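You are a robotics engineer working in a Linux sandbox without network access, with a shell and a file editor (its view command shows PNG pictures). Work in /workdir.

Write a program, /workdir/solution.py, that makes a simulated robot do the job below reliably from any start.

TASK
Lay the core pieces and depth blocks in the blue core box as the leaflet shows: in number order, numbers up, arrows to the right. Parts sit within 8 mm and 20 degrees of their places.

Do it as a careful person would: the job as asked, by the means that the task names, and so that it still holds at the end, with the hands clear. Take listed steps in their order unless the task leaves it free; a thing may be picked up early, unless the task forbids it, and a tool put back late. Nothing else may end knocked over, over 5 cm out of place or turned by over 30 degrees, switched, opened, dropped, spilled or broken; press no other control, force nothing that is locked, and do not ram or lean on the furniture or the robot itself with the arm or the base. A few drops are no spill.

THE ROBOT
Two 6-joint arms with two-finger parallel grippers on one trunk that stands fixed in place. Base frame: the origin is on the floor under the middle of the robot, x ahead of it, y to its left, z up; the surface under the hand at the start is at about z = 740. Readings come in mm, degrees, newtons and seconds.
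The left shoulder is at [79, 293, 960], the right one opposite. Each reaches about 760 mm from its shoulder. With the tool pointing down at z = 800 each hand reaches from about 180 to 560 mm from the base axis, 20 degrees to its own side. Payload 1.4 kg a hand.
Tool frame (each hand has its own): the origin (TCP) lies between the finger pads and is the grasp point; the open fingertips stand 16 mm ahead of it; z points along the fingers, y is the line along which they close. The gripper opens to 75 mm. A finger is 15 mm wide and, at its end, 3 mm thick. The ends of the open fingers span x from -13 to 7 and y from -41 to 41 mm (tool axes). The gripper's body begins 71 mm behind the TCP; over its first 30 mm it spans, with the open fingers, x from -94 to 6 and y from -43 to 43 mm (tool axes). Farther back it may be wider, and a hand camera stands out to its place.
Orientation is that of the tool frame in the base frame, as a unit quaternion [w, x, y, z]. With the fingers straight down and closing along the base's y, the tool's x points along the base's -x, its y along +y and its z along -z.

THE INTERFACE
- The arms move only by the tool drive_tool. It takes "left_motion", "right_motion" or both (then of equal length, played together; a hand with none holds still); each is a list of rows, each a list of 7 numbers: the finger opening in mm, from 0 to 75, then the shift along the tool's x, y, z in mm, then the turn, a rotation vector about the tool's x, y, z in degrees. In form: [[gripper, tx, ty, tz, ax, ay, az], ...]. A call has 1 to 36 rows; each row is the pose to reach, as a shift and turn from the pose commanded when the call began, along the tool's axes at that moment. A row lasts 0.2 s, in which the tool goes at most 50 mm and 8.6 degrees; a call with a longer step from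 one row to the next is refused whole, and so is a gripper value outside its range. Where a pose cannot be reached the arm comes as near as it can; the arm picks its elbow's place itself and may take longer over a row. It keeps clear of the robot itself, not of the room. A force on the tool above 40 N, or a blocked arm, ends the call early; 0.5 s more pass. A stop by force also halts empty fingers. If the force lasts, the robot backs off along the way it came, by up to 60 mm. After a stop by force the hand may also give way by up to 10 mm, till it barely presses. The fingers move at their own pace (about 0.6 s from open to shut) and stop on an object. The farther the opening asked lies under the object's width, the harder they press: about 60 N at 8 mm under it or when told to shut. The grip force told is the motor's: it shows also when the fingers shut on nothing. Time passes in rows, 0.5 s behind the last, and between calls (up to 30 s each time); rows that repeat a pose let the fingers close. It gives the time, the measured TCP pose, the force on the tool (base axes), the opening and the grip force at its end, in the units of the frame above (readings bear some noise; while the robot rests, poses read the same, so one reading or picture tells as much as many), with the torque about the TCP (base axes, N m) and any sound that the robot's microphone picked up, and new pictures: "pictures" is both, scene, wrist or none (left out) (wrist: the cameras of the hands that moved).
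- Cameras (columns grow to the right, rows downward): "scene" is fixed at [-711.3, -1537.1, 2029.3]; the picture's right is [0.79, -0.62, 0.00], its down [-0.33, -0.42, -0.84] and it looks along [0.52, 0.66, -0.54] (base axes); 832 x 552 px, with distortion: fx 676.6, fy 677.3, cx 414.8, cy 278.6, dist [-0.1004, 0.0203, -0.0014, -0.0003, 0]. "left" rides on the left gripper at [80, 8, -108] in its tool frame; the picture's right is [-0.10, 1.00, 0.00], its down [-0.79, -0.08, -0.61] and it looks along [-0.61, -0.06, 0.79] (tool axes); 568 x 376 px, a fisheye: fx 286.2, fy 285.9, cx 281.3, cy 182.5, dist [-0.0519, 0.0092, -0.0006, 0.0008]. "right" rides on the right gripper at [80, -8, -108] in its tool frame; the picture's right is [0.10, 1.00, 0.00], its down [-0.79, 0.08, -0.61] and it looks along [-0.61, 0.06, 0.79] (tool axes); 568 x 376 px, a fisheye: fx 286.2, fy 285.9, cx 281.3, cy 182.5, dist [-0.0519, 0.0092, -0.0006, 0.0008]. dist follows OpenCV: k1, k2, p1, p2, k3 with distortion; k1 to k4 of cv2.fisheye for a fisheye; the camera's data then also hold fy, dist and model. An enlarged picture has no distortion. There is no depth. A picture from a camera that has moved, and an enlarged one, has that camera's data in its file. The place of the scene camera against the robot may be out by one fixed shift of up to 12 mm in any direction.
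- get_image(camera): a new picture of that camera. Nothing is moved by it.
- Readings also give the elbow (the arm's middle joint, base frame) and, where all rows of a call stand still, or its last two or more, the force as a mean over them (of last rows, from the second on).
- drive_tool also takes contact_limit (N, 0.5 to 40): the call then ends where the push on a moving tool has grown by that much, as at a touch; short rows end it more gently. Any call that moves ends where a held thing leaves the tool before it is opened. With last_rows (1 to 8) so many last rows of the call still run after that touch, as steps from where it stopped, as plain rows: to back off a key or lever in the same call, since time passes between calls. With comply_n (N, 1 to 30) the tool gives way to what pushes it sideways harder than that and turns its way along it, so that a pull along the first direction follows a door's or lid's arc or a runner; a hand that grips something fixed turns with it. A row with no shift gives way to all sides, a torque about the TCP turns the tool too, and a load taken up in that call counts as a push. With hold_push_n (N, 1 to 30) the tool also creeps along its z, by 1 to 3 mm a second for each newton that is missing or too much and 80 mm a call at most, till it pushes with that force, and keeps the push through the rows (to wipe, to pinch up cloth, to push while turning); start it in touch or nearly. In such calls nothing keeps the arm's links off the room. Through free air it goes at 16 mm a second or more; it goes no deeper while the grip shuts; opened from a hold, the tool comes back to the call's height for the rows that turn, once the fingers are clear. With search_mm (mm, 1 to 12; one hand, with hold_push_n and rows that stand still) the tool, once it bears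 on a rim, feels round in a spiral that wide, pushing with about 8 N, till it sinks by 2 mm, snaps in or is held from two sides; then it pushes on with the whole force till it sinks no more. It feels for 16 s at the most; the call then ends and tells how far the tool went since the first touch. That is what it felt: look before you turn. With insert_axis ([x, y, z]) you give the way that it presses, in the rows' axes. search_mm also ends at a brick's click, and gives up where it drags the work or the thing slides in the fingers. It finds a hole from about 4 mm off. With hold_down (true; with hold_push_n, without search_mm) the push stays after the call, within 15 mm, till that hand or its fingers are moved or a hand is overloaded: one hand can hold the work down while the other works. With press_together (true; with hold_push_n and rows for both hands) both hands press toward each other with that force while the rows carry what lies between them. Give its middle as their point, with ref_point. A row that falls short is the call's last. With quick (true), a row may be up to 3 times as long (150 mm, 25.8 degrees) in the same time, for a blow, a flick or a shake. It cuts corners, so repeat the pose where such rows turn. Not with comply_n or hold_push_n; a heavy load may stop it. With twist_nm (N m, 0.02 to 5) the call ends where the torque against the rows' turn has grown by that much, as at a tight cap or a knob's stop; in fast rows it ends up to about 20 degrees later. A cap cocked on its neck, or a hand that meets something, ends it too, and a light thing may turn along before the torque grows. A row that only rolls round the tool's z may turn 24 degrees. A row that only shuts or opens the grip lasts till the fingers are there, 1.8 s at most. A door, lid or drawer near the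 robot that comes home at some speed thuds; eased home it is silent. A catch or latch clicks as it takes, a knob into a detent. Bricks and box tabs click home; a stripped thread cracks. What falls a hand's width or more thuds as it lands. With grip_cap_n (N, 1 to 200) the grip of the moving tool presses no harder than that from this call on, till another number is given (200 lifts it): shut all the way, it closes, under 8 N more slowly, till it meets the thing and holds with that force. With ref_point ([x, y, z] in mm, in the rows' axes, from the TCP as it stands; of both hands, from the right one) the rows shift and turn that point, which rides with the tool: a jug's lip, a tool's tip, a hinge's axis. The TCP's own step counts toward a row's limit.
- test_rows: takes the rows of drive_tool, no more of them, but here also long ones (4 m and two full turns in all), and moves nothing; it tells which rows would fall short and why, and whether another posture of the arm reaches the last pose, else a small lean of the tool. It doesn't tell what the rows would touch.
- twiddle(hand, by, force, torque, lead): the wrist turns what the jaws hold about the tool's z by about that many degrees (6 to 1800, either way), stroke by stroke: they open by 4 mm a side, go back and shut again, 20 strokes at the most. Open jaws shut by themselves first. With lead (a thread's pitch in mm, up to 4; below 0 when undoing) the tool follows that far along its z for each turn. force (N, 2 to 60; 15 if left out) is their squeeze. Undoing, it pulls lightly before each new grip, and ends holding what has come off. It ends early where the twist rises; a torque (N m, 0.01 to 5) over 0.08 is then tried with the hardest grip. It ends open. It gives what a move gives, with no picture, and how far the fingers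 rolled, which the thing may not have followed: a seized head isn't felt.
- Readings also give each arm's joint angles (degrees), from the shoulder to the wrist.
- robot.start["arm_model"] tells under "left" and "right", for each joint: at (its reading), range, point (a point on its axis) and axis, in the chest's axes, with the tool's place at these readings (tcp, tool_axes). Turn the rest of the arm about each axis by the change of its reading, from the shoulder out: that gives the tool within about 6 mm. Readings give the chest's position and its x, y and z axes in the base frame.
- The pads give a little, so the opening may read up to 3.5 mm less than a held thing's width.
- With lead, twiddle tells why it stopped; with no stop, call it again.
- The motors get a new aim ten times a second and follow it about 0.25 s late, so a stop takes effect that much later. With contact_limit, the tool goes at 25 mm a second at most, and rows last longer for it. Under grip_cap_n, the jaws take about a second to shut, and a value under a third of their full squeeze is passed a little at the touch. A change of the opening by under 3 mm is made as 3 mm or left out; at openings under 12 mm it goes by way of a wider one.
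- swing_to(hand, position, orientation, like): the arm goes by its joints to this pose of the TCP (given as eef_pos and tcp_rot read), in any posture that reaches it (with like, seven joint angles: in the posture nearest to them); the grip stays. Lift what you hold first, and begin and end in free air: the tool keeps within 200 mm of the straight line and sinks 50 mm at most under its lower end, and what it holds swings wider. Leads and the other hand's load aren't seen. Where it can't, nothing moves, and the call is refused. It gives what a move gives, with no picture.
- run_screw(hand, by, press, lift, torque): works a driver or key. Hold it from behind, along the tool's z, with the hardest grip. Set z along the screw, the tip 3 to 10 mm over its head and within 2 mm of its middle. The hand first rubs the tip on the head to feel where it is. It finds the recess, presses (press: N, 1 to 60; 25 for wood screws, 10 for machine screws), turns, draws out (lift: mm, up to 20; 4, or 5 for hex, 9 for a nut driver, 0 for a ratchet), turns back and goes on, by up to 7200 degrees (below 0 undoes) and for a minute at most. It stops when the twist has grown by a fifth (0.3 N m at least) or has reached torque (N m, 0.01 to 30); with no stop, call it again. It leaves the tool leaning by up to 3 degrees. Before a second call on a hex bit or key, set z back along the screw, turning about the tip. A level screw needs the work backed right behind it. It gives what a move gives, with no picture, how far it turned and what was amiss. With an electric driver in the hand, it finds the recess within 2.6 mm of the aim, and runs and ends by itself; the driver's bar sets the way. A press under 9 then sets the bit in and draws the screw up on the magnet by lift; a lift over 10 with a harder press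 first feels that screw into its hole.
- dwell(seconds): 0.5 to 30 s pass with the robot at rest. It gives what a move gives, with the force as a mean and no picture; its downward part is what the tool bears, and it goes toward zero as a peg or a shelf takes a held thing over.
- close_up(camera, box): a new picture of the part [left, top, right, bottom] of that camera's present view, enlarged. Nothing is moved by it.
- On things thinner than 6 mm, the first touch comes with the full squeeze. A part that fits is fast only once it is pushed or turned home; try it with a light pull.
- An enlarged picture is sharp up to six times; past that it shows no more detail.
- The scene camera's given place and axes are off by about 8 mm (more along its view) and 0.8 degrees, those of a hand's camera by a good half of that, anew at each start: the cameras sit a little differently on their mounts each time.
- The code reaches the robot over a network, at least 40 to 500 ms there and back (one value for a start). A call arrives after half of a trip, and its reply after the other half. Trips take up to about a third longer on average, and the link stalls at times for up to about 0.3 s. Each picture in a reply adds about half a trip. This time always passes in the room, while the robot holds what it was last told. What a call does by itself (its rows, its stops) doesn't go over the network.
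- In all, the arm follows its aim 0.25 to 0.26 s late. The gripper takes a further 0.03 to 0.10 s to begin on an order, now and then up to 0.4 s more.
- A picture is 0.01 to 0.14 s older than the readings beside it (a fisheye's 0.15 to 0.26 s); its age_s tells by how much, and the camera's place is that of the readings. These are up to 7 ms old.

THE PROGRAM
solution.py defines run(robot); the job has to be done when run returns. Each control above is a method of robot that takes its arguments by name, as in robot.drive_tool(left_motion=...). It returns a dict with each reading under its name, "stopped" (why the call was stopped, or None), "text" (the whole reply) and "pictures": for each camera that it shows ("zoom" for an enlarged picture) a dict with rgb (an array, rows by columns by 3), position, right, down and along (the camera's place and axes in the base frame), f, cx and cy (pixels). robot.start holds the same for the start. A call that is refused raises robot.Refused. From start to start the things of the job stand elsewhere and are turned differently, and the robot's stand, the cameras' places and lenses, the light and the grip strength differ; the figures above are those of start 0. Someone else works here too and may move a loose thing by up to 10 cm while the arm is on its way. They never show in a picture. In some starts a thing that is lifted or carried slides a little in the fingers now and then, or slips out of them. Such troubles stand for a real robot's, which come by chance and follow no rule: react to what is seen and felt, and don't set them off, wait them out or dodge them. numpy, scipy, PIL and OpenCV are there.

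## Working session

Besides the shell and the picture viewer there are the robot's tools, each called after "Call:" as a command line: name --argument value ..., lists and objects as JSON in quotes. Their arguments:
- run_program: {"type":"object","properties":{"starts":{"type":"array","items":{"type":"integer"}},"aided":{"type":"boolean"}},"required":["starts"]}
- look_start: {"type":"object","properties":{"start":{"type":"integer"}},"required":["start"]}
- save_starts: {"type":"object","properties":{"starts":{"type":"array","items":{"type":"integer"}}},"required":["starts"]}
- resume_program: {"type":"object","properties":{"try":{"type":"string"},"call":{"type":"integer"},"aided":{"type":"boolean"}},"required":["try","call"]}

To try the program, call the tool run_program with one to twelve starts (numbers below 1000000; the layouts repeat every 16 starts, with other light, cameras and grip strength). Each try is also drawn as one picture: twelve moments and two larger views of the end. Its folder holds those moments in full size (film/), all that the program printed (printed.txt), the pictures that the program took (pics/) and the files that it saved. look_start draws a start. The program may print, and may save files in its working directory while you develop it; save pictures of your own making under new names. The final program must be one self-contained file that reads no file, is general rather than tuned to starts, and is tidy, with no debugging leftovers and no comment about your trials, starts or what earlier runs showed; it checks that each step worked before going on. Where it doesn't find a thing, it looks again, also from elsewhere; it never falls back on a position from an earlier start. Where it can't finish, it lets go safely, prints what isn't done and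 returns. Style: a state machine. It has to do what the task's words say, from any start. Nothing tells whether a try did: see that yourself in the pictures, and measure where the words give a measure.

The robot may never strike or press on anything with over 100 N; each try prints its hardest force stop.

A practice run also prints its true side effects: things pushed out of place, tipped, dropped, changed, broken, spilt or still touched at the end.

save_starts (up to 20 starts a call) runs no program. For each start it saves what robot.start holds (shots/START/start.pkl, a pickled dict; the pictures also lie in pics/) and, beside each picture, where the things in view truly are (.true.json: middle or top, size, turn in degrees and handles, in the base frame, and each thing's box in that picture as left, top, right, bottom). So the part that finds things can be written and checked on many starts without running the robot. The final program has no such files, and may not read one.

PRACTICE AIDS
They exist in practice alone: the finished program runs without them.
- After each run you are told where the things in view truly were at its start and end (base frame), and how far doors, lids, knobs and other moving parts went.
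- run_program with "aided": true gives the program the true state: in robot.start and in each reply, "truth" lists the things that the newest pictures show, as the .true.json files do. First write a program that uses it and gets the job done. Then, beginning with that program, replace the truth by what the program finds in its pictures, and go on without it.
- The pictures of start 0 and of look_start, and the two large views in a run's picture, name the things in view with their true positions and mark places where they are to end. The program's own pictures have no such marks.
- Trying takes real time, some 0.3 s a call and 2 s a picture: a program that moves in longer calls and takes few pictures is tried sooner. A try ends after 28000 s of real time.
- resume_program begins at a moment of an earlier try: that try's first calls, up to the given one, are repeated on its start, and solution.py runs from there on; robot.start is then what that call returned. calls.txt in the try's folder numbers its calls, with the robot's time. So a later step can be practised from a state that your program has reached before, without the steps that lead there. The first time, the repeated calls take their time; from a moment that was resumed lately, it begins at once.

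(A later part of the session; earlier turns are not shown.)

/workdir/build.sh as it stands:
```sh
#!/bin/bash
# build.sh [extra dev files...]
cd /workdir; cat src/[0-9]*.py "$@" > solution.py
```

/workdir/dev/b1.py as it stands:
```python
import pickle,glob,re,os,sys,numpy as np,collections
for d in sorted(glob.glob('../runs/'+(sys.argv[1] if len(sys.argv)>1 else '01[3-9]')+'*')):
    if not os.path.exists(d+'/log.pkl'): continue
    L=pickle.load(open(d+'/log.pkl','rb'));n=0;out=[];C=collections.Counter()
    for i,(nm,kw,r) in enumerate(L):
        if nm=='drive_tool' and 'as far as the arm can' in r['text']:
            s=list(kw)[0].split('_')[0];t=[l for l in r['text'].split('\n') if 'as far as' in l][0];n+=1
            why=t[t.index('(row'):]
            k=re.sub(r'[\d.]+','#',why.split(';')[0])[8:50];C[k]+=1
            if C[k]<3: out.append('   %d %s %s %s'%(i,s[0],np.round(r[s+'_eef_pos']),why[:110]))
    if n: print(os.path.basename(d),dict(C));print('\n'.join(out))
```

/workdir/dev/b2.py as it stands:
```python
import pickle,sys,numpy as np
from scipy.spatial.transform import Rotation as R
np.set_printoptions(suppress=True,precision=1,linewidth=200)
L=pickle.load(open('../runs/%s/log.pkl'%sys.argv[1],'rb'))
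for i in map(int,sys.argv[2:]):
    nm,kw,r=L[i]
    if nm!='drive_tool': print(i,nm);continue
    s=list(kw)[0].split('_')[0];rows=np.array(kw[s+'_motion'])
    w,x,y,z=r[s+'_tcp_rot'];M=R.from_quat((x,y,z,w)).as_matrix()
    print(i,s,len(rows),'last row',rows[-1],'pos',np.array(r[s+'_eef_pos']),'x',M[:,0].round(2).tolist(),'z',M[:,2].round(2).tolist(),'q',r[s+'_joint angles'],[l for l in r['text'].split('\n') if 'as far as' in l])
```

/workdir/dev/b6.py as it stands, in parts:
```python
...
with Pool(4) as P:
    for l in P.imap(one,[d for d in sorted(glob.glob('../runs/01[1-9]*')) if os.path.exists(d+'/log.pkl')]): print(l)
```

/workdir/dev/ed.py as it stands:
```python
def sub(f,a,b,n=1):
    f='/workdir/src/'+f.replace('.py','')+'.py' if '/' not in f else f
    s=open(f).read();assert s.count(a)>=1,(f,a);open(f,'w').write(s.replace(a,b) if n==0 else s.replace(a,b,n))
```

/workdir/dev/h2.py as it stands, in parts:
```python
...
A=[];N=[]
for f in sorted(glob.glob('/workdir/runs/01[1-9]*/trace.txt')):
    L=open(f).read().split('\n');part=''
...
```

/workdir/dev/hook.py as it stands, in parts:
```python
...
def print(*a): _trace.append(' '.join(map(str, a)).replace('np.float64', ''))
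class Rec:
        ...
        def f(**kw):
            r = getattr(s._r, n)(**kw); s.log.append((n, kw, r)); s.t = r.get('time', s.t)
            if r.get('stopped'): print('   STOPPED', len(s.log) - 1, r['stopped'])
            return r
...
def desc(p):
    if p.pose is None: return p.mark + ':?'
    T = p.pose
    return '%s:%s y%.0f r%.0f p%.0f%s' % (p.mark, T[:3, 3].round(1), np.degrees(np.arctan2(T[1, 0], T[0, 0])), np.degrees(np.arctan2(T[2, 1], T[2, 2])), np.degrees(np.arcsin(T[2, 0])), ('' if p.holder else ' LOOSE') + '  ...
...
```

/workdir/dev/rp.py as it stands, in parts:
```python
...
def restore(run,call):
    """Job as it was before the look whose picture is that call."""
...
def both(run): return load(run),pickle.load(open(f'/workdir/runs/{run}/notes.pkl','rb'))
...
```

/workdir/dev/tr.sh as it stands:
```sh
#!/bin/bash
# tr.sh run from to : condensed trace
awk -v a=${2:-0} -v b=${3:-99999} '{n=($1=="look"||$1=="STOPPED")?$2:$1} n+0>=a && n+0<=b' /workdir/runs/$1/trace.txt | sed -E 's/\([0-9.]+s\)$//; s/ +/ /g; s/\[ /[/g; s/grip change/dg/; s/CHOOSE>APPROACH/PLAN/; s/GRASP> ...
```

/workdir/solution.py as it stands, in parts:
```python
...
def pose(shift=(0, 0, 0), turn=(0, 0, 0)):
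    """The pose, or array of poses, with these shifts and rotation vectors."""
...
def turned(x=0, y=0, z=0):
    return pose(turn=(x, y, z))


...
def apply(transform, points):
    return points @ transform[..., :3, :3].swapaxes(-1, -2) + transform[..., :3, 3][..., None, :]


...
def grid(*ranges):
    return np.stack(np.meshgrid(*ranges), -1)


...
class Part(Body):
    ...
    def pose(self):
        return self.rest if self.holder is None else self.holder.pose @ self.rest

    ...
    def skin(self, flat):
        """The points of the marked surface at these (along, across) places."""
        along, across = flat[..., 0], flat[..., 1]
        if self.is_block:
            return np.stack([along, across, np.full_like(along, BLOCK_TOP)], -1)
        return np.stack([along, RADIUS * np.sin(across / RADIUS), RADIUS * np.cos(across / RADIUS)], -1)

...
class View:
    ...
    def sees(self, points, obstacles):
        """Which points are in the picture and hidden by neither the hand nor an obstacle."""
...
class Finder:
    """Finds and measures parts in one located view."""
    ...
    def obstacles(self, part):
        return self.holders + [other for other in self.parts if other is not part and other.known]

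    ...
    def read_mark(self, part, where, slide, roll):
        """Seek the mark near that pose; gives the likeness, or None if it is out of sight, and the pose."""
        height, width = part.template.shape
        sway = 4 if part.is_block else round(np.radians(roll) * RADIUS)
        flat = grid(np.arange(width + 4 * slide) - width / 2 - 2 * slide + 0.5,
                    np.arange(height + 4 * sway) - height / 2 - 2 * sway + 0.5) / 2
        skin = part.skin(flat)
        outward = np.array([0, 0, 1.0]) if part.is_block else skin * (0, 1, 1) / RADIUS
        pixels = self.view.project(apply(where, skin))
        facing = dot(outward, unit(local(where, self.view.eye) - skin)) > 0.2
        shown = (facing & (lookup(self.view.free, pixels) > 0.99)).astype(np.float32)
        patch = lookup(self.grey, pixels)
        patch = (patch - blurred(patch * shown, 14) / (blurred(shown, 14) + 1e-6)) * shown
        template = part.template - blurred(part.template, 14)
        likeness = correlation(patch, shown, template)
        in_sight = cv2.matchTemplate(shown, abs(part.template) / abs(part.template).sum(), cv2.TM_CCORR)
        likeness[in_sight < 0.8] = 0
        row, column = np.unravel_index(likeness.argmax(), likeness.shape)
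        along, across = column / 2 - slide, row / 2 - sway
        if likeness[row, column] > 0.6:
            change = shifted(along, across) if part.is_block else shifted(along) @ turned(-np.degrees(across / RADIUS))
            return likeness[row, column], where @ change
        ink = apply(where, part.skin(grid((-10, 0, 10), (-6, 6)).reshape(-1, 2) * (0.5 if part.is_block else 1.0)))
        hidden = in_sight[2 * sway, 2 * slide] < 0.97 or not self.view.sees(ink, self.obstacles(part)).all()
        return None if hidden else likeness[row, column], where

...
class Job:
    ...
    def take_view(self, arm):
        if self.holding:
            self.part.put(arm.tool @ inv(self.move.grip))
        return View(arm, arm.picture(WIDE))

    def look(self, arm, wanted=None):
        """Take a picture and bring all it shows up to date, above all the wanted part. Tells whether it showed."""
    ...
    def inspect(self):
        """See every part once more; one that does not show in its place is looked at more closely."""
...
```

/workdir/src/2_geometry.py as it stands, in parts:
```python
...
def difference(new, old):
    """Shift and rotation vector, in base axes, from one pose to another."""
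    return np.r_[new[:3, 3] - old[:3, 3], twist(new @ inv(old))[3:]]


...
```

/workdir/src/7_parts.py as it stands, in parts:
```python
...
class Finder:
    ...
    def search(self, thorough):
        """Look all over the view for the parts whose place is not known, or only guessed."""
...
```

Call:
run_program --starts '[50,53,56,57,59,52]'

```text
start 50: the program ran to its end; ended at 1027 s after 376 calls; force stops 0; side effects: none; picture: runs/021_start50/film.png
truly, at the start (base frame, mm): core box middle [466.0, 94.0, 770.0], turned -86.0 degrees; green depth block middle [406.0, 367.0, 766.0], turned -90.0 degrees; sandstone core piece middle [474.0, -192.0, 765.0], turned -90.0 degrees; sandstone core piece middle [542.0, 481.0, 765.0], turned 90.0 degrees; sandstone core piece middle [339.0, -315.0, 765.0], turned 85.0 degrees; mudstone core piece middle [338.0, 487.0, 765.0], turned -90.0 degrees; mudstone core piece middle [542.0, -298.0, 765.0], turned 90.0 degrees; mudstone core piece middle [474.0, 372.0, 765.0], turned -90.0 degrees; yellow depth block middle [406.0, -231.0, 766.0], turned 180.0 degrees; limestone core piece middle [406.0, 480.0, 765.0], turned -90.0 degrees; limestone core piece middle [474.0, -300.0, 765.0], turned -90.0 degrees; limestone core piece middle [338.0, 371.0, 765.0], turned 90.0 degrees; shale core piece middle [542.0, -183.0, 765.0], turned -90.0 degrees; orange depth block middle [474.0, 483.0, 766.0], turned -90.0 degrees; shale core piece middle [338.0, -182.0, 765.0], turned 90.0 degrees; shale core piece middle [542.0, 372.0, 765.0], turned -90.0 degrees
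truly, at the end (base frame, mm): core box middle [467.0, 94.0, 770.0], turned -86.0 degrees; green depth block middle [526.0, 251.0, 770.0], turned -86.0 degrees; sandstone core piece middle [530.0, 202.0, 769.0], turned -86.0 degrees; sandstone core piece middle [534.0, 133.0, 769.0], turned -86.0 degrees; sandstone core piece middle [542.0, 49.0, 769.0], turned -86.0 degrees; mudstone core piece middle [547.0, -22.0, 769.0], turned -86.0 degrees; mudstone core piece middle [462.0, 212.0, 769.0], turned -86.0 degrees; mudstone core piece middle [466.0, 149.0, 769.0], turned -86.0 degrees; yellow depth block middle [469.0, 102.0, 770.0], turned -86.0 degrees; limestone core piece middle [473.0, 40.0, 769.0], turned -86.0 degrees; limestone core piece middle [480.0, -32.0, 769.0], turned -86.0 degrees; limestone core piece middle [394.0, 214.0, 769.0], turned -86.0 degrees; shale core piece middle [397.0, 155.0, 769.0], turned -86.0 degrees; orange depth block middle [400.0, 108.0, 770.0], turned -86.0 degrees; shale core piece middle [407.0, 48.0, 769.0], turned -86.0 degrees; shale core piece middle [409.0, -16.0, 769.0], turned -86.0 degrees
home 16 along [0, 0, -1, -1, -1, 1, 0, -1, -2, -3, 0, -2, -2, -3, -2, -3] max [3.1 2.  0.2 1.4 2.3 0.5] moves 24 failed looks 0 stops 1 searches 1 diverts 0 calls 377 ['The core piece 3 slipped out of the hand.', 'All parts lie in the box as the leaflet shows.']

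start 53: the program ran to its end; ended at 885 s after 324 calls; force stops 0; side effects: none; picture: runs/021_start53/film.png
truly, at the start (base frame, mm): core box middle [438.0, -7.0, 770.0], turned -83.0 degrees; green depth block middle [356.0, 267.0, 766.0], turned -90.0 degrees; sandstone core piece middle [424.0, -292.0, 765.0], turned -90.0 degrees; sandstone core piece middle [492.0, 381.0, 765.0], turned 90.0 degrees; sandstone core piece middle [288.0, -404.0, 765.0], turned -90.0 degrees; mudstone core piece middle [288.0, 387.0, 765.0], turned -90.0 degrees; mudstone core piece middle [492.0, -398.0, 765.0], turned 90.0 degrees; mudstone core piece middle [424.0, 272.0, 765.0], turned -90.0 degrees; yellow depth block middle [356.0, -287.0, 766.0], turned -90.0 degrees; limestone core piece middle [356.0, 380.0, 765.0], turned -90.0 degrees; limestone core piece middle [424.0, -400.0, 765.0], turned -90.0 degrees; limestone core piece middle [288.0, 271.0, 765.0], turned 90.0 degrees; shale core piece middle [492.0, -283.0, 765.0], turned -90.0 degrees; orange depth block middle [424.0, 383.0, 766.0], turned -90.0 degrees; shale core piece middle [288.0, -282.0, 765.0], turned 90.0 degrees; shale core piece middle [492.0, 272.0, 765.0], turned -90.0 degrees
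truly, at the end (base frame, mm): core box middle [439.0, -7.0, 770.0], turned -83.0 degrees; green depth block middle [491.0, 153.0, 770.0], turned -84.0 degrees; sandstone core piece middle [497.0, 105.0, 769.0], turned -84.0 degrees; sandstone core piece middle [504.0, 32.0, 769.0], turned -84.0 degrees; sandstone core piece middle [517.0, -47.0, 769.0], turned -83.0 degrees; mudstone core piece middle [523.0, -118.0, 769.0], turned -83.0 degrees; mudstone core piece middle [427.0, 112.0, 769.0], turned -84.0 degrees; mudstone core piece middle [434.0, 48.0, 769.0], turned -84.0 degrees; yellow depth block middle [441.0, 3.0, 770.0], turned -84.0 degrees; limestone core piece middle [446.0, -60.0, 769.0], turned -83.0 degrees; limestone core piece middle [457.0, -133.0, 769.0], turned -84.0 degrees; limestone core piece middle [360.0, 112.0, 769.0], turned -83.0 degrees; shale core piece middle [369.0, 54.0, 769.0], turned -83.0 degrees; orange depth block middle [371.0, 4.0, 770.0], turned -84.0 degrees; shale core piece middle [380.0, -57.0, 769.0], turned -83.0 degrees; shale core piece middle [384.0, -118.0, 769.0], turned -84.0 degrees
home 16 along [1, 0, 2, -1, -2, 1, 1, -1, -2, -2, -1, -3, -2, -1, -2, -3] max [3.3 2.4 0.2 1.6 1.6 0.8] moves 20 failed looks 0 stops 1 searches 2 diverts 0 calls 325 ['The core piece 1 slipped out of the hand.', 'All parts lie in the box as the leaflet shows.']

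start 56: the program ran to its end; ended at 980 s after 386 calls; force stops 0; side effects: none; picture: runs/021_start56/film.png
truly, at the start (base frame, mm): core box middle [469.0, -64.0, 770.0], turned -92.0 degrees; green depth block middle [406.0, 217.0, 766.0], turned -90.0 degrees; sandstone core piece middle [474.0, -342.0, 765.0], turned -90.0 degrees; sandstone core piece middle [542.0, 331.0, 765.0], turned 90.0 degrees; sandstone core piece middle [338.0, -454.0, 765.0], turned -90.0 degrees; mudstone core piece middle [338.0, 337.0, 765.0], turned -90.0 degrees; mudstone core piece middle [542.0, -448.0, 765.0], turned 90.0 degrees; mudstone core piece middle [474.0, 222.0, 765.0], turned -90.0 degrees; yellow depth block middle [406.0, -337.0, 766.0], turned -90.0 degrees; limestone core piece middle [406.0, 330.0, 765.0], turned -90.0 degrees; limestone core piece middle [474.0, -450.0, 765.0], turned -90.0 degrees; limestone core piece middle [338.0, 221.0, 765.0], turned 90.0 degrees; shale core piece middle [542.0, -333.0, 765.0], turned -90.0 degrees; orange depth block middle [474.0, 333.0, 766.0], turned -90.0 degrees; shale core piece middle [338.0, -332.0, 765.0], turned 90.0 degrees; shale core piece middle [542.0, 222.0, 765.0], turned -90.0 degrees
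truly, at the end (base frame, mm): core box middle [472.0, -64.0, 770.0], turned -92.0 degrees; green depth block middle [547.0, 87.0, 770.0], turned -92.0 degrees; sandstone core piece middle [547.0, 39.0, 769.0], turned -92.0 degrees; sandstone core piece middle [544.0, -31.0, 769.0], turned -93.0 degrees; sandstone core piece middle [540.0, -115.0, 769.0], turned -92.0 degrees; mudstone core piece middle [537.0, -184.0, 769.0], turned -92.0 degrees; mudstone core piece middle [478.0, 54.0, 769.0], turned -93.0 degrees; mudstone core piece middle [476.0, -7.0, 769.0], turned -93.0 degrees; yellow depth block middle [476.0, -53.0, 770.0], turned -92.0 degrees; limestone core piece middle [473.0, -118.0, 769.0], turned -92.0 degrees; limestone core piece middle [468.0, -190.0, 769.0], turned -92.0 degrees; limestone core piece middle [410.0, 63.0, 769.0], turned -92.0 degrees; shale core piece middle [410.0, 5.0, 769.0], turned -93.0 degrees; orange depth block middle [407.0, -43.0, 770.0], turned -92.0 degrees; shale core piece middle [405.0, -104.0, 769.0], turned -92.0 degrees; shale core piece middle [402.0, -164.0, 769.0], turned -92.0 degrees
home 16 along [-1, -3, -3, -3, -4, 0, -2, -4, -2, -4, 1, -2, -3, -3, -4, -4] max [4.3 1.5 0.2 1.6 0.5 0.8] moves 24 failed looks 0 stops 1 searches 1 diverts 0 calls 387 ['The core piece 8 slipped out of the hand.', 'All parts lie in the box as the leaflet shows.']

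start 57: the program ran to its end; ended at 838 s after 315 calls; force stops 0; side effects: none; picture: runs/021_start57/film.png
truly, at the start (base frame, mm): core box middle [348.0, -63.0, 770.0], turned -88.0 degrees; green depth block middle [306.0, 217.0, 766.0], turned -90.0 degrees; sandstone core piece middle [374.0, -342.0, 765.0], turned -90.0 degrees; sandstone core piece middle [442.0, 331.0, 765.0], turned 90.0 degrees; sandstone core piece middle [238.0, -454.0, 765.0], turned -90.0 degrees; mudstone core piece middle [238.0, 337.0, 765.0], turned -90.0 degrees; mudstone core piece middle [442.0, -448.0, 765.0], turned 90.0 degrees; mudstone core piece middle [374.0, 222.0, 765.0], turned -90.0 degrees; yellow depth block middle [306.0, -337.0, 766.0], turned -90.0 degrees; limestone core piece middle [306.0, 330.0, 765.0], turned -90.0 degrees; limestone core piece middle [374.0, -450.0, 765.0], turned -90.0 degrees; limestone core piece middle [238.0, 221.0, 765.0], turned 90.0 degrees; shale core piece middle [442.0, -333.0, 765.0], turned -90.0 degrees; orange depth block middle [374.0, 333.0, 766.0], turned -90.0 degrees; shale core piece middle [238.0, -332.0, 765.0], turned 90.0 degrees; shale core piece middle [442.0, 222.0, 765.0], turned -90.0 degrees
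truly, at the end (base frame, mm): core box middle [350.0, -63.0, 770.0], turned -88.0 degrees; green depth block middle [414.0, 95.0, 770.0], turned -88.0 degrees; sandstone core piece middle [418.0, 48.0, 769.0], turned -87.0 degrees; sandstone core piece middle [417.0, -27.0, 769.0], turned -88.0 degrees; sandstone core piece middle [426.0, -107.0, 769.0], turned -87.0 degrees; mudstone core piece middle [428.0, -179.0, 769.0], turned -87.0 degrees; mudstone core piece middle [349.0, 58.0, 769.0], turned -87.0 degrees; mudstone core piece middle [349.0, -5.0, 769.0], turned -88.0 degrees; yellow depth block middle [353.0, -51.0, 770.0], turned -88.0 degrees; limestone core piece middle [355.0, -118.0, 769.0], turned -87.0 degrees; limestone core piece middle [359.0, -190.0, 769.0], turned -88.0 degrees; limestone core piece middle [279.0, 58.0, 769.0], turned -88.0 degrees; shale core piece middle [285.0, 1.0, 769.0], turned -88.0 degrees; orange depth block middle [284.0, -47.0, 770.0], turned -87.0 degrees; shale core piece middle [290.0, -107.0, 769.0], turned -87.0 degrees; shale core piece middle [289.0, -171.0, 769.0], turned -88.0 degrees
home 16 along [-2, -4, 0, -2, -2, -2, -1, -4, -1, -1, 1, -1, -3, -3, -1, -1] max [4.1 2.5 0.2 2.  1.8 1. ] moves 17 failed looks 0 stops 0 searches 1 diverts 0 calls 316 ['All parts lie in the box as the leaflet shows.']

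start 59: the program ran to its end; ended at 978 s after 340 calls; force stops 0; side effects: none; picture: runs/021_start59/film.png
truly, at the start (base frame, mm): core box middle [357.0, 43.0, 770.0], turned -90.0 degrees; green depth block middle [306.0, 317.0, 766.0], turned -90.0 degrees; sandstone core piece middle [374.0, -242.0, 765.0], turned -90.0 degrees; sandstone core piece middle [442.0, 431.0, 765.0], turned 90.0 degrees; sandstone core piece middle [238.0, -354.0, 765.0], turned -90.0 degrees; mudstone core piece middle [238.0, 437.0, 765.0], turned -90.0 degrees; mudstone core piece middle [442.0, -348.0, 765.0], turned 90.0 degrees; mudstone core piece middle [374.0, 322.0, 765.0], turned -90.0 degrees; yellow depth block middle [306.0, -237.0, 766.0], turned -90.0 degrees; limestone core piece middle [306.0, 430.0, 765.0], turned -90.0 degrees; limestone core piece middle [374.0, -350.0, 765.0], turned -90.0 degrees; limestone core piece middle [238.0, 321.0, 765.0], turned 90.0 degrees; shale core piece middle [442.0, -233.0, 765.0], turned -90.0 degrees; orange depth block middle [374.0, 433.0, 766.0], turned -90.0 degrees; shale core piece middle [238.0, -232.0, 765.0], turned 90.0 degrees; shale core piece middle [442.0, 322.0, 765.0], turned -90.0 degrees
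truly, at the end (base frame, mm): core box middle [357.0, 43.0, 770.0], turned -91.0 degrees; green depth block middle [429.0, 195.0, 770.0], turned -90.0 degrees; sandstone core piece middle [429.0, 147.0, 769.0], turned -90.0 degrees; sandstone core piece middle [427.0, 75.0, 769.0], turned -91.0 degrees; sandstone core piece middle [427.0, -6.0, 769.0], turned -90.0 degrees; mudstone core piece middle [425.0, -77.0, 769.0], turned -91.0 degrees; mudstone core piece middle [360.0, 163.0, 769.0], turned -91.0 degrees; mudstone core piece middle [359.0, 100.0, 769.0], turned -91.0 degrees; yellow depth block middle [359.0, 53.0, 770.0], turned -91.0 degrees; limestone core piece middle [357.0, -11.0, 769.0], turned -91.0 degrees; limestone core piece middle [356.0, -84.0, 769.0], turned -90.0 degrees; limestone core piece middle [293.0, 169.0, 769.0], turned -91.0 degrees; shale core piece middle [293.0, 110.0, 769.0], turned -91.0 degrees; orange depth block middle [291.0, 64.0, 770.0], turned -90.0 degrees; shale core piece middle [291.0, 1.0, 769.0], turned -90.0 degrees; shale core piece middle [289.0, -62.0, 769.0], turned -90.0 degrees
home 16 along [1, -1, 1, -2, -3, -1, 0, -2, -2, -3, 0, 0, -4, -3, -2, -3] max [3.9 2.2 0.3 3.3 1.7 1.7] moves 19 failed looks 0 stops 1 searches 2 diverts 0 calls 341 ['All parts lie in the box as the leaflet shows.']

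start 52: the program ran to its end; ended at 1232 s after 443 calls; force stops 0; side effects: none; picture: runs/021_start52/film.png
truly, at the start (base frame, mm): core box middle [371.0, -12.0, 770.0], turned -92.0 degrees; green depth block middle [306.0, 267.0, 766.0], turned -90.0 degrees; sandstone core piece middle [374.0, -292.0, 765.0], turned -90.0 degrees; sandstone core piece middle [442.0, 381.0, 765.0], turned 90.0 degrees; sandstone core piece middle [238.0, -404.0, 765.0], turned -90.0 degrees; mudstone core piece middle [238.0, 387.0, 765.0], turned -90.0 degrees; mudstone core piece middle [442.0, -398.0, 765.0], turned 90.0 degrees; mudstone core piece middle [374.0, 272.0, 765.0], turned -90.0 degrees; yellow depth block middle [306.0, -287.0, 766.0], turned -90.0 degrees; limestone core piece middle [306.0, 380.0, 765.0], turned -90.0 degrees; limestone core piece middle [374.0, -400.0, 765.0], turned -90.0 degrees; limestone core piece middle [238.0, 271.0, 765.0], turned 90.0 degrees; shale core piece middle [442.0, -283.0, 765.0], turned -90.0 degrees; orange depth block middle [374.0, 383.0, 766.0], turned -90.0 degrees; shale core piece middle [238.0, -282.0, 765.0], turned 90.0 degrees; shale core piece middle [442.0, 272.0, 765.0], turned -90.0 degrees
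truly, at the end (base frame, mm): core box middle [371.0, -12.0, 770.0], turned -92.0 degrees; green depth block middle [448.0, 139.0, 770.0], turned -92.0 degrees; sandstone core piece middle [446.0, 91.0, 769.0], turned -92.0 degrees; sandstone core piece middle [444.0, 19.0, 769.0], turned -92.0 degrees; sandstone core piece middle [442.0, -62.0, 769.0], turned -92.0 degrees; mudstone core piece middle [437.0, -133.0, 769.0], turned -92.0 degrees; mudstone core piece middle [379.0, 109.0, 769.0], turned -92.0 degrees; mudstone core piece middle [374.0, 45.0, 769.0], turned -92.0 degrees; yellow depth block middle [375.0, -1.0, 770.0], turned -92.0 degrees; limestone core piece middle [372.0, -65.0, 769.0], turned -92.0 degrees; limestone core piece middle [369.0, -137.0, 769.0], turned -92.0 degrees; limestone core piece middle [310.0, 116.0, 769.0], turned -92.0 degrees; shale core piece middle [310.0, 57.0, 769.0], turned -92.0 degrees; orange depth block middle [306.0, 10.0, 770.0], turned -92.0 degrees; shale core piece middle [305.0, -51.0, 769.0], turned -92.0 degrees; shale core piece middle [301.0, -113.0, 769.0], turned -92.0 degrees
home 16 along [-1, -2, -1, -2, -3, -2, 0, -3, -2, -4, 0, -1, -2, -3, -3, -5] max [4.5 1.8 0.2 2.7 1.6 1.4] moves 27 failed looks 0 stops 9 searches 5 diverts 1 calls 444 ['The core piece 2 slipped out of the hand.', 'The core piece 7 slipped out of the hand.', 'All parts lie in the box as the leaflet shows.']
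```

```bash
cd /workdir; ls runs/021_start52; cd dev; python3 b1.py 021; cd ..; W=175 dev/tr.sh 021_start52 0 9999 | grep -n -E "PLAN|STOPPED|slipped|DIVERT|SEARCH|LOOSE|NOT SEEN|LOWER>|MOVED" | cut -c1-175 | head -120
```

```text
calls.txt
film
film.png
log.pkl
notes.pkl
pics
printed.txt
solution.py
trace.txt
7:29 SEARCH>CHOOSE 
8:29 PLAN 12.0:[301.3 268.5 765. ] y-90 r-4 p-0 | left cost 0.0 HOME -> [444. 141. 769.] r0  [-4. -0.] -> [-0. -0.] 
13:40 PLAN 1:[371.6 -286.8 765. ] y-90 r0 p0 | right cost 3.9 relay -> [301. -67. 769.] r0  [-0. 0.] -> [-0. 0.] 
18:52 PLAN 1:[300.7 -66.2 769.5] y-92 r1 p0 | left cost 0.4 HOME -> [443. 98. 769.] r0  [4. -0.] -> [3. -0.] 
23:68 PLAN 2:[438.8 384.4 765. ] y90 r0 p-0 | left cost 0.5 HOME -> [440. 21. 769.] r0  [-4. -0.] -> [4. -0.] 
25: STOPPED 76 stopped in row 4 (left hand): the held thing left the tool; the commanded pose is now the measured one
26:The core piece 2 slipped out of the hand.
28: look 80 left [0.9, 0.78] [-1.1 -0.6 -0.4] 1.4s 2:[381.3 -16.1 779.5] y137 r-39 p-17 LOOSE GUESS
29:80 SEARCH>CHOOSE 
30:80 PLAN 2:[381.3 -16.1 779.5] y137 r-39 p-17 LOOSE GUESS | left cost 3.7 HOME -> [440. 21. 769.] r0  [25. 15.] -> [8. -7.] 
32: look 90 left [0.95] [-1.4 -0.2 0. ] 1.9s NOT SEEN
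33: look 92 left [0.95] [-0.2 0.5 -0.3] 1.6s NOT SEEN
34: look 94 left [0.95] [0. 0.5 -0.3] 1.7s NOT SEEN
36: look 97 left [0.95] [-0.5 -0.2 -0.4] 1.6s NOT SEEN
37: look 99 left [0.95] [-0.1 0.7 -0.1] 2.0s NOT SEEN
38: look 101 left [0.96] [0.1 0.7 -0.3] 2.0s NOT SEEN
39:102 CARRY>DIVERT 
40:102 DIVERT>CARRY 2:[439.3 13.8 824.2] y-92 r-0 p-0 LOOSE | left cost 5.2 relay -> [303. 266. 765.] r0  [8. -7.] -> [9. -7.] 
41: look 104 left [0.86, 0.83] [0.2 -0.1 0.4] 2.1s NOT SEEN
42: look 106 left [0.85, 0.85] [0.4 0.7 0.4] 1.9s NOT SEEN
43: look 108 left [0.85, 0.83] [0.2 0.1 0.2] 2.1s NOT SEEN
45: STOPPED 110 touch row 6
46: STOPPED 112 touch row 2
50:117 SEARCH>CHOOSE 
51:117 PLAN 2:[303.9 268.8 765.1] y89 r-172 p0 GUESS | left cost 39.8 relay -> [299. 269. 767.] r-128  [12. -0.] -> [-30. 1.] 
52: STOPPED 121 touch row 7
53: STOPPED 122 touch row 2
55:124 PLAN 2:[304.9 269.2 765. ] y89 r-178 p-0 GUESS | left cost 41.3 relay -> [299. 266. 766.] r-134  [12. -0.] -> [-30. 0.] 
60:136 PLAN 2:[301.2 267.6 764.2] y90 r-126 p0 GUESS | left cost 28.0 relay -> [297. 268. 766.] r-90  [4. 0.] -> [-30. -0.] 
65:149 PLAN 2:[300. 267.5 765.2] y90 r-102 p-0 GUESS | left cost 21.0 relay -> [296. 267. 767.] r-58  [8. 0.] -> [-34. -0.] 
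66: STOPPED 152 touch row 7
67: STOPPED 154 touch row 2
72:163 PLAN 2:[300.3 267.1 765.5] y90 r-66 p0 GUESS | left cost 11.9 relay -> [296. 267. 767.] r-22  [8. -0.] -> [-34. 0.] 
73: STOPPED 166 touch row 6
78:177 PLAN 2:[300. 267.2 765.2] y90 r-24 p0 | left cost 3.7 relay -> [295. 267. 767.] r0  [-0. 0.] -> [-24. 0.] 
83:189 PLAN 2:[302.4 267.5 765.4] y90 r0 p0 | left cost 0.5 HOME -> [440. 21. 769.] r0  [-4. 0.] -> [4. -0.] 
89:206 PLAN 3:[235.9 -402.7 765. ] y-90 r1 p-0 | right cost 0.5 HOME -> [437. -60. 769.] r0  [4. 0.] -> [3. -0.] 
94:224 PLAN 4:[235.1 384.4 765.1] y-90 r-0 p0 | left cost 4.0 relay -> [306. 75. 769.] r0  [-0. -0.] -> [0. 0.] 
99:239 PLAN 4:[307. 73.3 769.4] y-92 r-0 p0 | right cost 0.5 HOME -> [435. -138. 769.] r0  [4. -0.] -> [4. -0.] 
104:255 PLAN 5:[439.5 -402.3 764.9] y90 r-0 p-0 | right cost 1.5 HOME -> [376. 114. 769.] r0  [0. -16.] -> [1. 16.] 
109:271 PLAN 6:[373. 265.1 765. ] y-89 r0 p-0 | left cost 0.0 HOME -> [373. 43. 769.] r0  [0. -0.] -> [-0. -0.] 
114:287 PLAN 12.4:[303.2 -286.2 764.9] y-90 r-1 p-1 | right cost 0.0 HOME -> [372. -1. 769.] r0  [-1. -0.] -> [-0. -1.] 
119:302 PLAN 7:[302.9 384.3 765.1] y-90 r1 p-0 | left cost 0.4 HOME -> [370. -61. 769.] r0  [0. -8.] -> [-1. -8.] 
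121: STOPPED 309 stopped in row 4 (left hand): the held thing left the tool; the commanded pose is now the measured one
122:The core piece 7 slipped out of the hand.
125:313 SEARCH>CHOOSE 
126:313 PLAN 7:[301.6 384.1 765.1] y-90 r1 p-0 | left cost 0.4 HOME -> [370. -61. 769.] r0  [-0. -8.] -> [-1. -8.] 
131:326 PLAN 8:[371.8 -403. 765. ] y-90 r-1 p0 | right cost 0.0 HOME -> [367. -142. 769.] r0  [-0. 0.] -> [1. -0.] 
136:343 PLAN 9:[234.6 268.3 765.1] y90 r-1 p-0 | left cost 0.0 HOME -> [308. 122. 769.] r0  [0. 0.] -> [1. -0.] 
141:358 PLAN 10:[439.5 -286.3 765. ] y-90 r-3 p0 | right cost 0.2 HOME -> [306. 55. 769.] r0  [-0. 0.] -> [3. -0.] 
146:373 PLAN 12.7:[370.8 384.3 764.8] y-90 r0 p0 | left cost 0.0 HOME -> [304. 11. 769.] r0  [0. 0.] -> [0. 0.] 
152:388 SEARCH>CHOOSE 
153:388 PLAN 11:[235.9 -286.7 764.9] y90 r1 p-0 | right cost 0.0 HOME -> [302. -45. 769.] r0  [-0. -0.] -> [-1. 0.] 
158:402 PLAN 12:[438.9 268.5 765. ] y-90 r0 p-0 | left cost 0.4 HOME -> [300. -117. 769.] r0  [-0. -8.] -> [-0. -8.] 
163:416 PLAN 12.9:[304.3 -402.2 765.2] y-90 r-0 p-0 | right cost 0.0 HOME -> [298. -160. 769.] r0  [-0. -0.] -> [-0. -0.] 
```

```bash
cd /workdir; W=175 dev/tr.sh 021_start52 68 117; cd dev; python3 b2.py 021_start52 73 74 75 76 77 78 | cut -c1-200; python3 rp.py 021_start52 80 83 90 104 | cut -c1-150; grep -n "close_up" ../runs/021_start52/calls.txt | sed -n '26,36p' | cut -c1-60
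```

```text
68 REL 1:[443.1 96.7 769.4] y-92 r-0 p0 off [-1.8 -0.1 0.1 -0.1 -0. 0. ] 
68 PLAN 2:[438.8 384.4 765. ] y90 r0 p-0 | left cost 0.5 HOME -> [440. 21. 769.] r0  [-4. -0.] -> [4. -0.] 
74 GRASP gap 41.7 dg [-0.7 0. 0.8 -0.1 -0.1 0. ] F [-1.4, -0.6, 0.0] 
 STOPPED 76 stopped in row 4 (left hand): the held thing left the tool; the commanded pose is now the measured one
77 CARRY>CHOOSE 
 look 80 left [0.9, 0.78] [-1.1 -0.6 -0.4] 1.4s 2:[381.3 -16.1 779.5] y137 r-39 p-17 LOOSE GUESS
80 SEARCH>CHOOSE 
80 PLAN 2:[381.3 -16.1 779.5] y137 r-39 p-17 LOOSE GUESS | left cost 3.7 HOME -> [440. 21. 769.] r0  [25. 15.] -> [8. -7.] 
87 GRASP gap 41.7 dg [-0.4 0. -0.3 0.3 0. 0. ] F [-0.1, -2.2, -0.5] 
 look 90 left [0.95] [-1.4 -0.2 0. ] 1.9s NOT SEEN
 look 92 left [0.95] [-0.2 0.5 -0.3] 1.6s NOT SEEN
 look 94 left [0.95] [0. 0.5 -0.3] 1.7s NOT SEEN
95 CARRY>CARRY 
 look 97 left [0.95] [-0.5 -0.2 -0.4] 1.6s NOT SEEN
 look 99 left [0.95] [-0.1 0.7 -0.1] 2.0s NOT SEEN
 look 101 left [0.96] [0.1 0.7 -0.3] 2.0s NOT SEEN
102 CARRY>DIVERT 
102 DIVERT>CARRY 2:[439.3 13.8 824.2] y-92 r-0 p-0 LOOSE | left cost 5.2 relay -> [303. 266. 765.] r0  [8. -7.] -> [9. -7.] 
 look 104 left [0.86, 0.83] [0.2 -0.1 0.4] 2.1s NOT SEEN
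 look 106 left [0.85, 0.85] [0.4 0.7 0.4] 1.9s NOT SEEN
 look 108 left [0.85, 0.83] [0.2 0.1 0.2] 2.1s NOT SEEN
109 CARRY gap 41.7 dg [0. 0. 0. 0. -0. 0.] berth [0. 0.] 
 STOPPED 110 touch row 6
 STOPPED 112 touch row 2
112 LOWER miss [1.2 1.4 5. -0.2 -1.2 0.7] F [0.2, 2.2, 2.5] 
 look 115 left [0.86, 0.84] [0.1 -0.4 0.3] 3.6s 2:[303.9 268.9 765.1] y89 r-172 p0 GUESS
115 REL 2:[303.9 268.9 765.1] y89 r-172 p0 GUESS off [-2.6 0.7 0.1 -2.2 -179.4 13.3] 
117 SEARCH>CHOOSE 
117 PLAN 2:[303.9 268.8 765.1] y89 r-172 p0 GUESS | left cost 39.8 relay -> [299. 269. 767.] r-128  [12. -0.] -> [-30. 1.] 
73 left 2 last row [56.  -0.4  0.7 -0.9  0.3 -0.2  0.2] pos [445.2 385.2 777.5] x [0.02, -1.0, 0.01] z [-0.05, -0.01, -1.0] q [-18.4, 43.9, 0.0, 91.6, 47.3, 90.6, 72.7] []
74 left 3 last row [0. 0. 0. 0. 0. 0. 0.] pos [444.3 386.1 777.3] x [0.02, -1.0, -0.0] z [-0.05, -0.0, -1.0] q [-18.4, 43.7, 0.0, 92.0, 47.1, 90.9, 72.8] []
75 left 36 last row [  0.  325.5  26.9 -81.    3.2  -8.4 164.5] pos [427.7  57.6 859.4] x [-0.28, 0.96, -0.05] z [0.05, -0.03, -1.0] q [36.9, 46.2, 0.0, 66.9, 63.2, 90.4, -36.6] []
76 left 8 last row [  0.  -44.6  -2.1  24.3  -0.3  -0.8  17.5] pos [436.4  23.7 861.7] x [-0.05, 1.0, -0.04] z [0.06, -0.04, -1.0] q [40.4, 51.6, 0.0, 56.9, 67.3, 90.5, -46.8] []
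77 left 3 last row [48.  0.  0.  0.  0.  0.  0.] pos [436.6  24.  861.2] x [-0.05, 1.0, -0.04] z [0.06, -0.04, -1.0] q [40.4, 51.6, 0.0, 57.0, 67.2, 90.5, -46.8] []
78 left 36 last row [  75.    59.7   14.9  -23.1    7.7    5.4 -178.2] pos [446.2  84.6 881.2] x [0.01, -0.99, 0.13] z [0.0, -0.13, -0.99] q [21.3, 33.7, 0.0, 85.1, 58.5, 83.2, 112.1] []
80 True doubt [] 1.7s 12.0:[445.1 141.  769.4] y-92 r-1 p-1; 1:[443.2  97.1 769.4] y-92 r-0 p0; 2:[381.3 -16.1 779.5] y137 r-39 p-17 LOOSE GUESS
83 True doubt [] 0.7s 12.0:[445.8 140.1 769.4] y-92 r1 p-1; 1:[443.4  96.4 769.5] y-92 r-0 p-0; 2:[379.9 -16.7 780.2] y137 r-43 p-20 LOOSE GUESS
90 False doubt [] 1.9s 
104 False doubt [] 2.0s 6:[371.2 268.2 765. ] y-90 r-1 p-0; 9:[235.1 268.2 765.2] y90 r-0 p-0; 12:[439.5 268.2 764.9] y-90 r-1 p-0
83:83 250.3 s close_up
90:90 267.4 s close_up
92:92 270.9 s close_up
94:94 273.8 s close_up
97:97 278.8 s close_up
99:99 281.7 s close_up
101:101 285.0 s close_up
104:104 296.1 s close_up
106:106 299.6 s close_up
108:108 302.8 s close_up
115:115 315.4 s close_up
```

View /tmp/m.png

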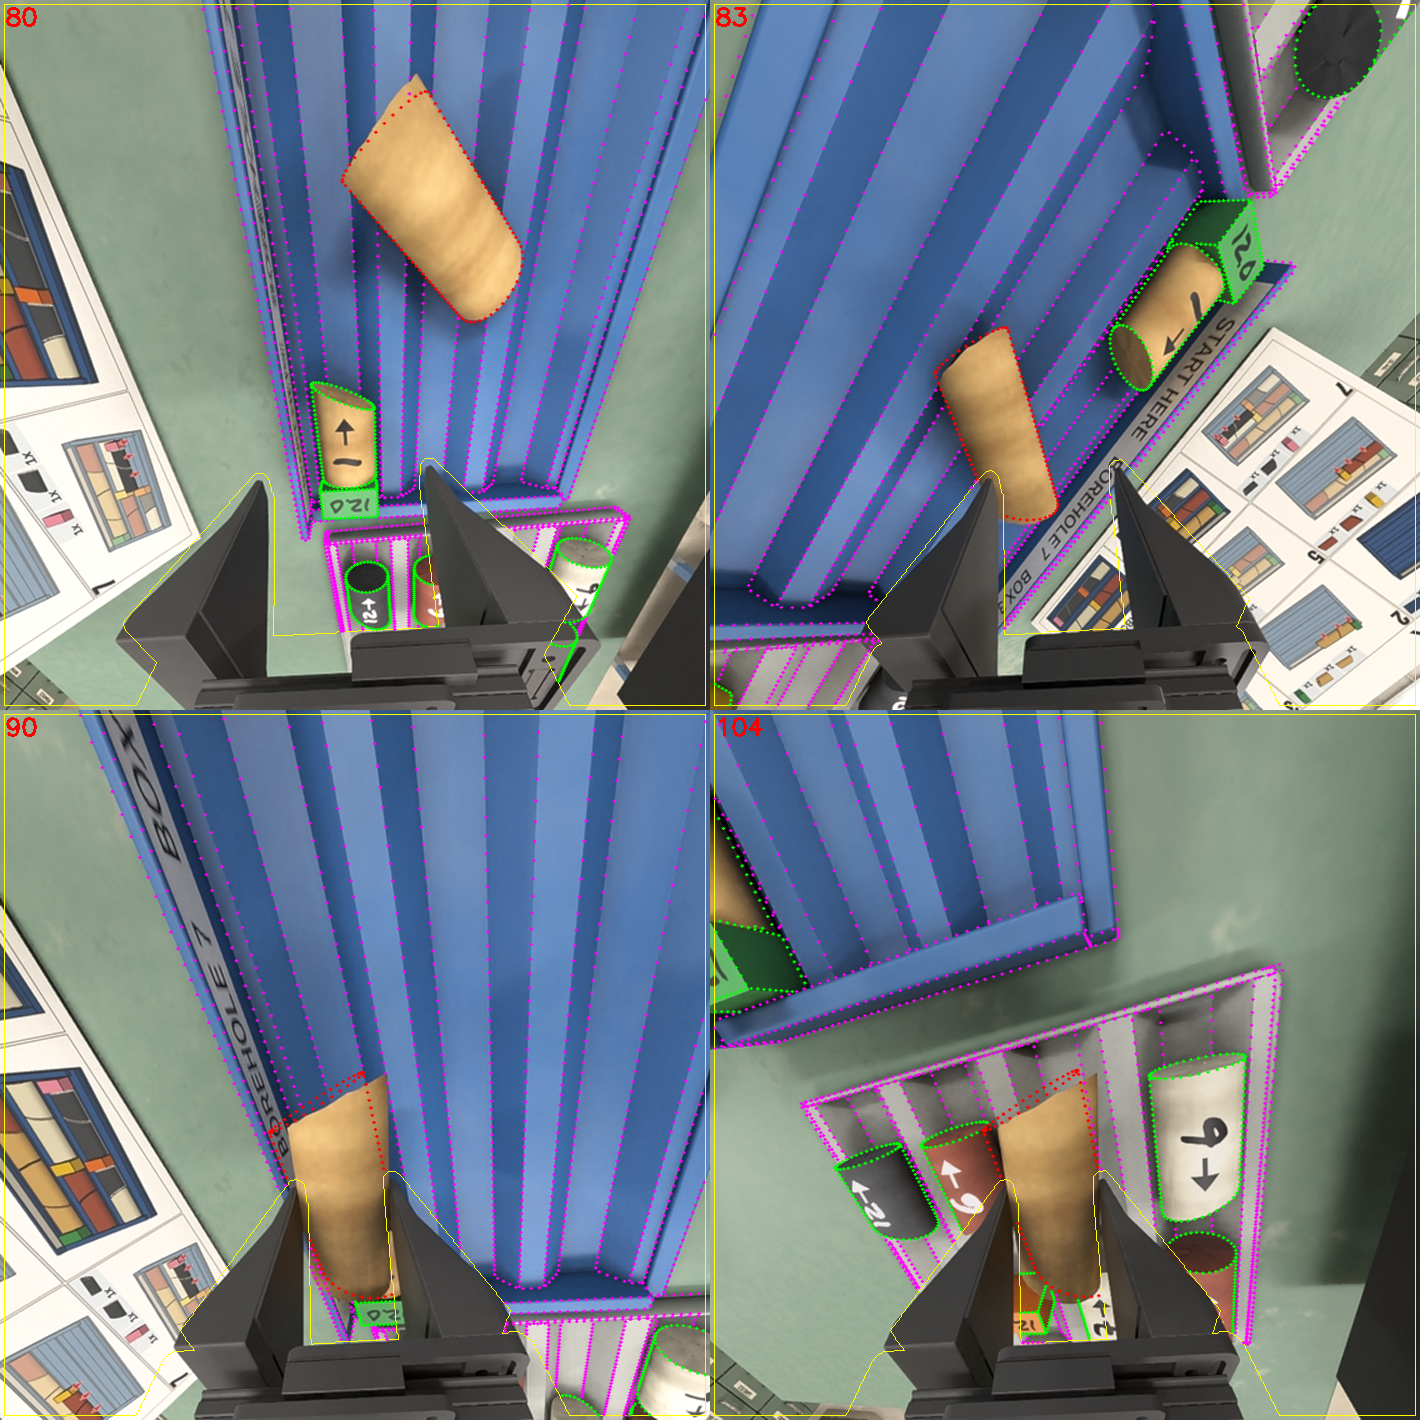

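```bash
cd /workdir/dev; cp ../solution.py /tmp/sol_021.py; cat > /tmp/e.py <<'E'
import sys;sys.path.insert(0,'/workdir/dev')
from ed import sub
sub('8_plan','''            tools.extend(level @ pose(turn=lean * (1, 0, 0)) @ pose(turn=flip * (0, 0, 1))''','''            tools.extend(pose(turn=lean * (1, 0, 0)) @ level @ pose(turn=flip * (0, 0, 1))''')
E
python3 /tmp/e.py; cd ..; ./build.sh dev/hook.py; cd dev; cat > b10.py <<'E'
from rp import *
# contrast in the mark patch for right poses versus the share of ink in sight
import solution,inspect,textwrap
src=textwrap.dedent(inspect.getsource(Finder.read_mark)).replace("    row, column = np.unravel","    STAT.append((in_sight[2*sway,2*slide],np.sqrt((patch**2).sum()/max(1,shown.sum())),likeness.max()))\n    row, column = np.unravel")
solution.STAT=STAT=[];exec(src,solution.__dict__);rm=solution.read_mark
rows=[]
for name in ('021_start52','021_start56','017_start31'):
    run=both(name)
    for n in run[1][4::5]:
        c=n[0]
        job,arm,w=restore(run,c)
        if job.holding: continue
        v=job.take_view(arm);job.take_view=lambda a:v;job.look(arm,w);f=Finder(v,job.site.found,job.parts)
        for p in job.parts:
            if not p.known or norm(p.pose[:3,3]-v.eye)>330: continue
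            ink=apply(p.pose,p.skin(grid((-10,0,10),(-6,6)).reshape(-1,2)*(0.5 if p.is_block else 1.)))
            if not v.sees(ink,f.obstacles(p)).all(): continue
            rm(f,p,p.pose,2,6);rows.append((1,*STAT[-1],p.is_block))
            if not p.is_block:
                for r in (75,-75,100,-100): rm(f,p,p.pose@turned(r),2,6);rows.append((0,*STAT[-1],0))
r=np.array(rows,float);np.set_printoptions(precision=2)
for t in (1,0):
    for lo,hi in ((.3,.6),(.6,.9),(.9,1.1)):
        s=r[(r[:,0]==t)&(r[:,1]>lo)&(r[:,1]<=hi)]
        if len(s): print(t,lo,len(s),np.percentile(s[:,2],[0,5,25,50,75,95]))
run=both('021_start52')
for c in (80,83):
    job,arm,w=restore(run,c);v=job.take_view(arm);job.take_view=lambda a:v;job.look(arm,w);f=Finder(v,job.site.found,job.parts);rm(f,w,w.pose,2,6);print(c,np.array(STAT[-1]))
E
python3 b10.py
```

```text
1 0.6 6 [0.18 0.19 0.2  0.24 0.27 0.3 ]
1 0.9 149 [0.12 0.15 0.18 0.22 0.25 0.29]
0 0.3 81 [0.02 0.04 0.05 0.08 0.11 0.15]
0 0.6 46 [0.07 0.08 0.1  0.12 0.16 0.18]
0 0.9 48 [0.07 0.08 0.09 0.11 0.12 0.16]
80 [0.84 0.04 0.14]
83 [0.96 0.07 0.03]
```

```bash
cd /workdir/dev; cat > /tmp/e.py <<'E'
import sys;sys.path.insert(0,'/workdir/dev')
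from ed import sub
sub('7_parts','''        hidden = in_sight[2 * sway, 2 * slide] < 0.97 or not self.view.sees(ink, self.obstacles(part)).all()
''','''        blank = norm(patch) < 0.085 * norm(shown)
        hidden = (in_sight[2 * sway, 2 * slide] < (0.6 if blank else 0.97)
                  or not self.view.sees(ink, self.obstacles(part)).all())
''')
E
python3 /tmp/e.py; cd ..; ./build.sh dev/hook.py; cd dev; python3 rp.py 021_start52 80 83 115 117 | cut -c1-200
cat > b8.py <<'E'
from rp import *
import re,os,solution,importlib.util
from multiprocessing import Pool
sp=importlib.util.spec_from_file_location('old',sys.argv[1]);old=importlib.util.module_from_spec(sp);sys.modules['old']=old;sp.loader.exec_module(old)
import rp
def one(d):
    name=os.path.basename(d);run=both(name);out=[];n=0
    cs=[int(l.split()[1]) for l in open(d+'/trace.txt') if l.startswith('   look') and re.search('LOOSE|GUESS|NOT SEEN',l)]
    if name=='019_start33': cs=[c for c in cs if c<112 or c>240]
    for c in cs[:30]:
        res=[]
        for m in (old,solution):
            rp.Job=m.Job;rp.Move=m.Move
            job,arm,w=restore(run,c)
            t=time.time();job.look(arm,w);res.append(([p.pose for p in job.parts],[desc(p) for p in job.parts],time.time()-t))
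        n+=1
        for a,b,da,db in zip(res[0][0],res[1][0],res[0][1],res[1][1]):
            if (a is None)!=(b is None) or a is not None and (norm(difference(a,b)[:3])>3 or norm(difference(a,b)[3:])>6): out.append('  %d %s => %s (%.1f>%.1fs)'%(c,da,db,res[0][2],res[1][2]))
    return name+' %d\n'%n+re.sub(' +',' ','\n'.join(out))
with Pool(2) as P:
    for l in P.imap(one,[d for d in sorted(glob.glob('../runs/'+sys.argv[2]+'*')) if os.path.exists(d+'/log.pkl')]): print(l.strip(),flush=True)
E
OMP_NUM_THREADS=1 python3 b8.py /tmp/sol_021.py '0[12][189]' | cut -c1-130
```

```text
80 True doubt [] 1.5s 12.0:[445.1 141.  769.4] y-92 r-1 p-1; 1:[443.2  97.1 769.4] y-92 r-0 p0; 2:[383.9 -18.2 781. ] y-43 r-126 p17 LOOSE GUESS
83 True doubt [] 2.8s 12.0:[445.8 140.1 769.4] y-92 r1 p-1; 1:[443.4  96.4 769.5] y-92 r-0 p-0; 2:[383.3 -19.8 781.7] y137 r-32 p-20 LOOSE GUESS
115 True doubt [] 3.5s 2:[303.9 268.9 765.1] y89 r-172 p0 GUESS; 6:[371.2 268.1 765. ] y-90 r-1 p-0; 7:[302.9 384.3 765. ] y-90 r-1 p-0; 9:[235.1 268.1 765.2] y90 r0 p-0; 12:[439.6 268.2 764.9] y-90 r
117 True doubt [] 0.4s 12.0:[445.3 139.9 769.5] y-92 r-0 p-0; 1:[443.1  96.4 769.4] y-92 r0 p0; 12:[439.3 267.7 765. ] y-90 r0 p-0
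011_start0 8
011_start2 26
011_start6 30
011_start7 6
018_start32 8
018_start38 2
018_start42 0
019_start33 22
019_start39 30
019_start44 28
021_start50 1
021_start52 14
 80 2:[381.3 -16.1 779.5] y137 r-39 p-17 LOOSE GUESS => 2:[383.9 -18.2 781. ] y-43 r-126 p17 LOOSE GUESS (1.6>1.6s)
021_start53 0
021_start56 0
021_start57 5
021_start59 5
```

```bash
cd /workdir; ./build.sh dev/hook.py dev/pB.py dev/drop.py; tail -32 solution.py | head -8; python3 -c "import solution"
```

```text
    for p in job.parts: print(desc(p), '' if p.pose is None else job.offset(p))
    print([(h.pose[:2, 3], round(np.degrees(np.arctan2(h.pose[1, 0], h.pose[0, 0])), 1)) for h in job.site.found]); print([a.error for a in job.arms])
    open('trace.txt', 'w').write('\n'.join(_trace) + '\n')
    o = np.array([job.offset(p) if p.pose is not None else np.full(6, 99.) for p in job.parts])
    _print('home', sum(map(job.is_home, job.parts)), 'along', o[:, 0].round(0).astype(int).tolist(), 'max', abs(o).max(0), 'moves', sum('>APPROACH' in l for l in _trace), 'failed looks', sum('FAILED' in l for l in _trace), 'stops', sum('STOPPED' in l for l in _trace), 'searches', sum('SEARCH>' in l for l in _trace), 'diverts', sum('DIVERT>' in l for l in _trace), 'calls', len(rec.log), [l for l in _trace if l[:1].isalpha()][:6])
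    rec.save()
LIFT_P, MID_P, SEED = 0.0, 0.45, 0
MAX_CALLS = 1300
```

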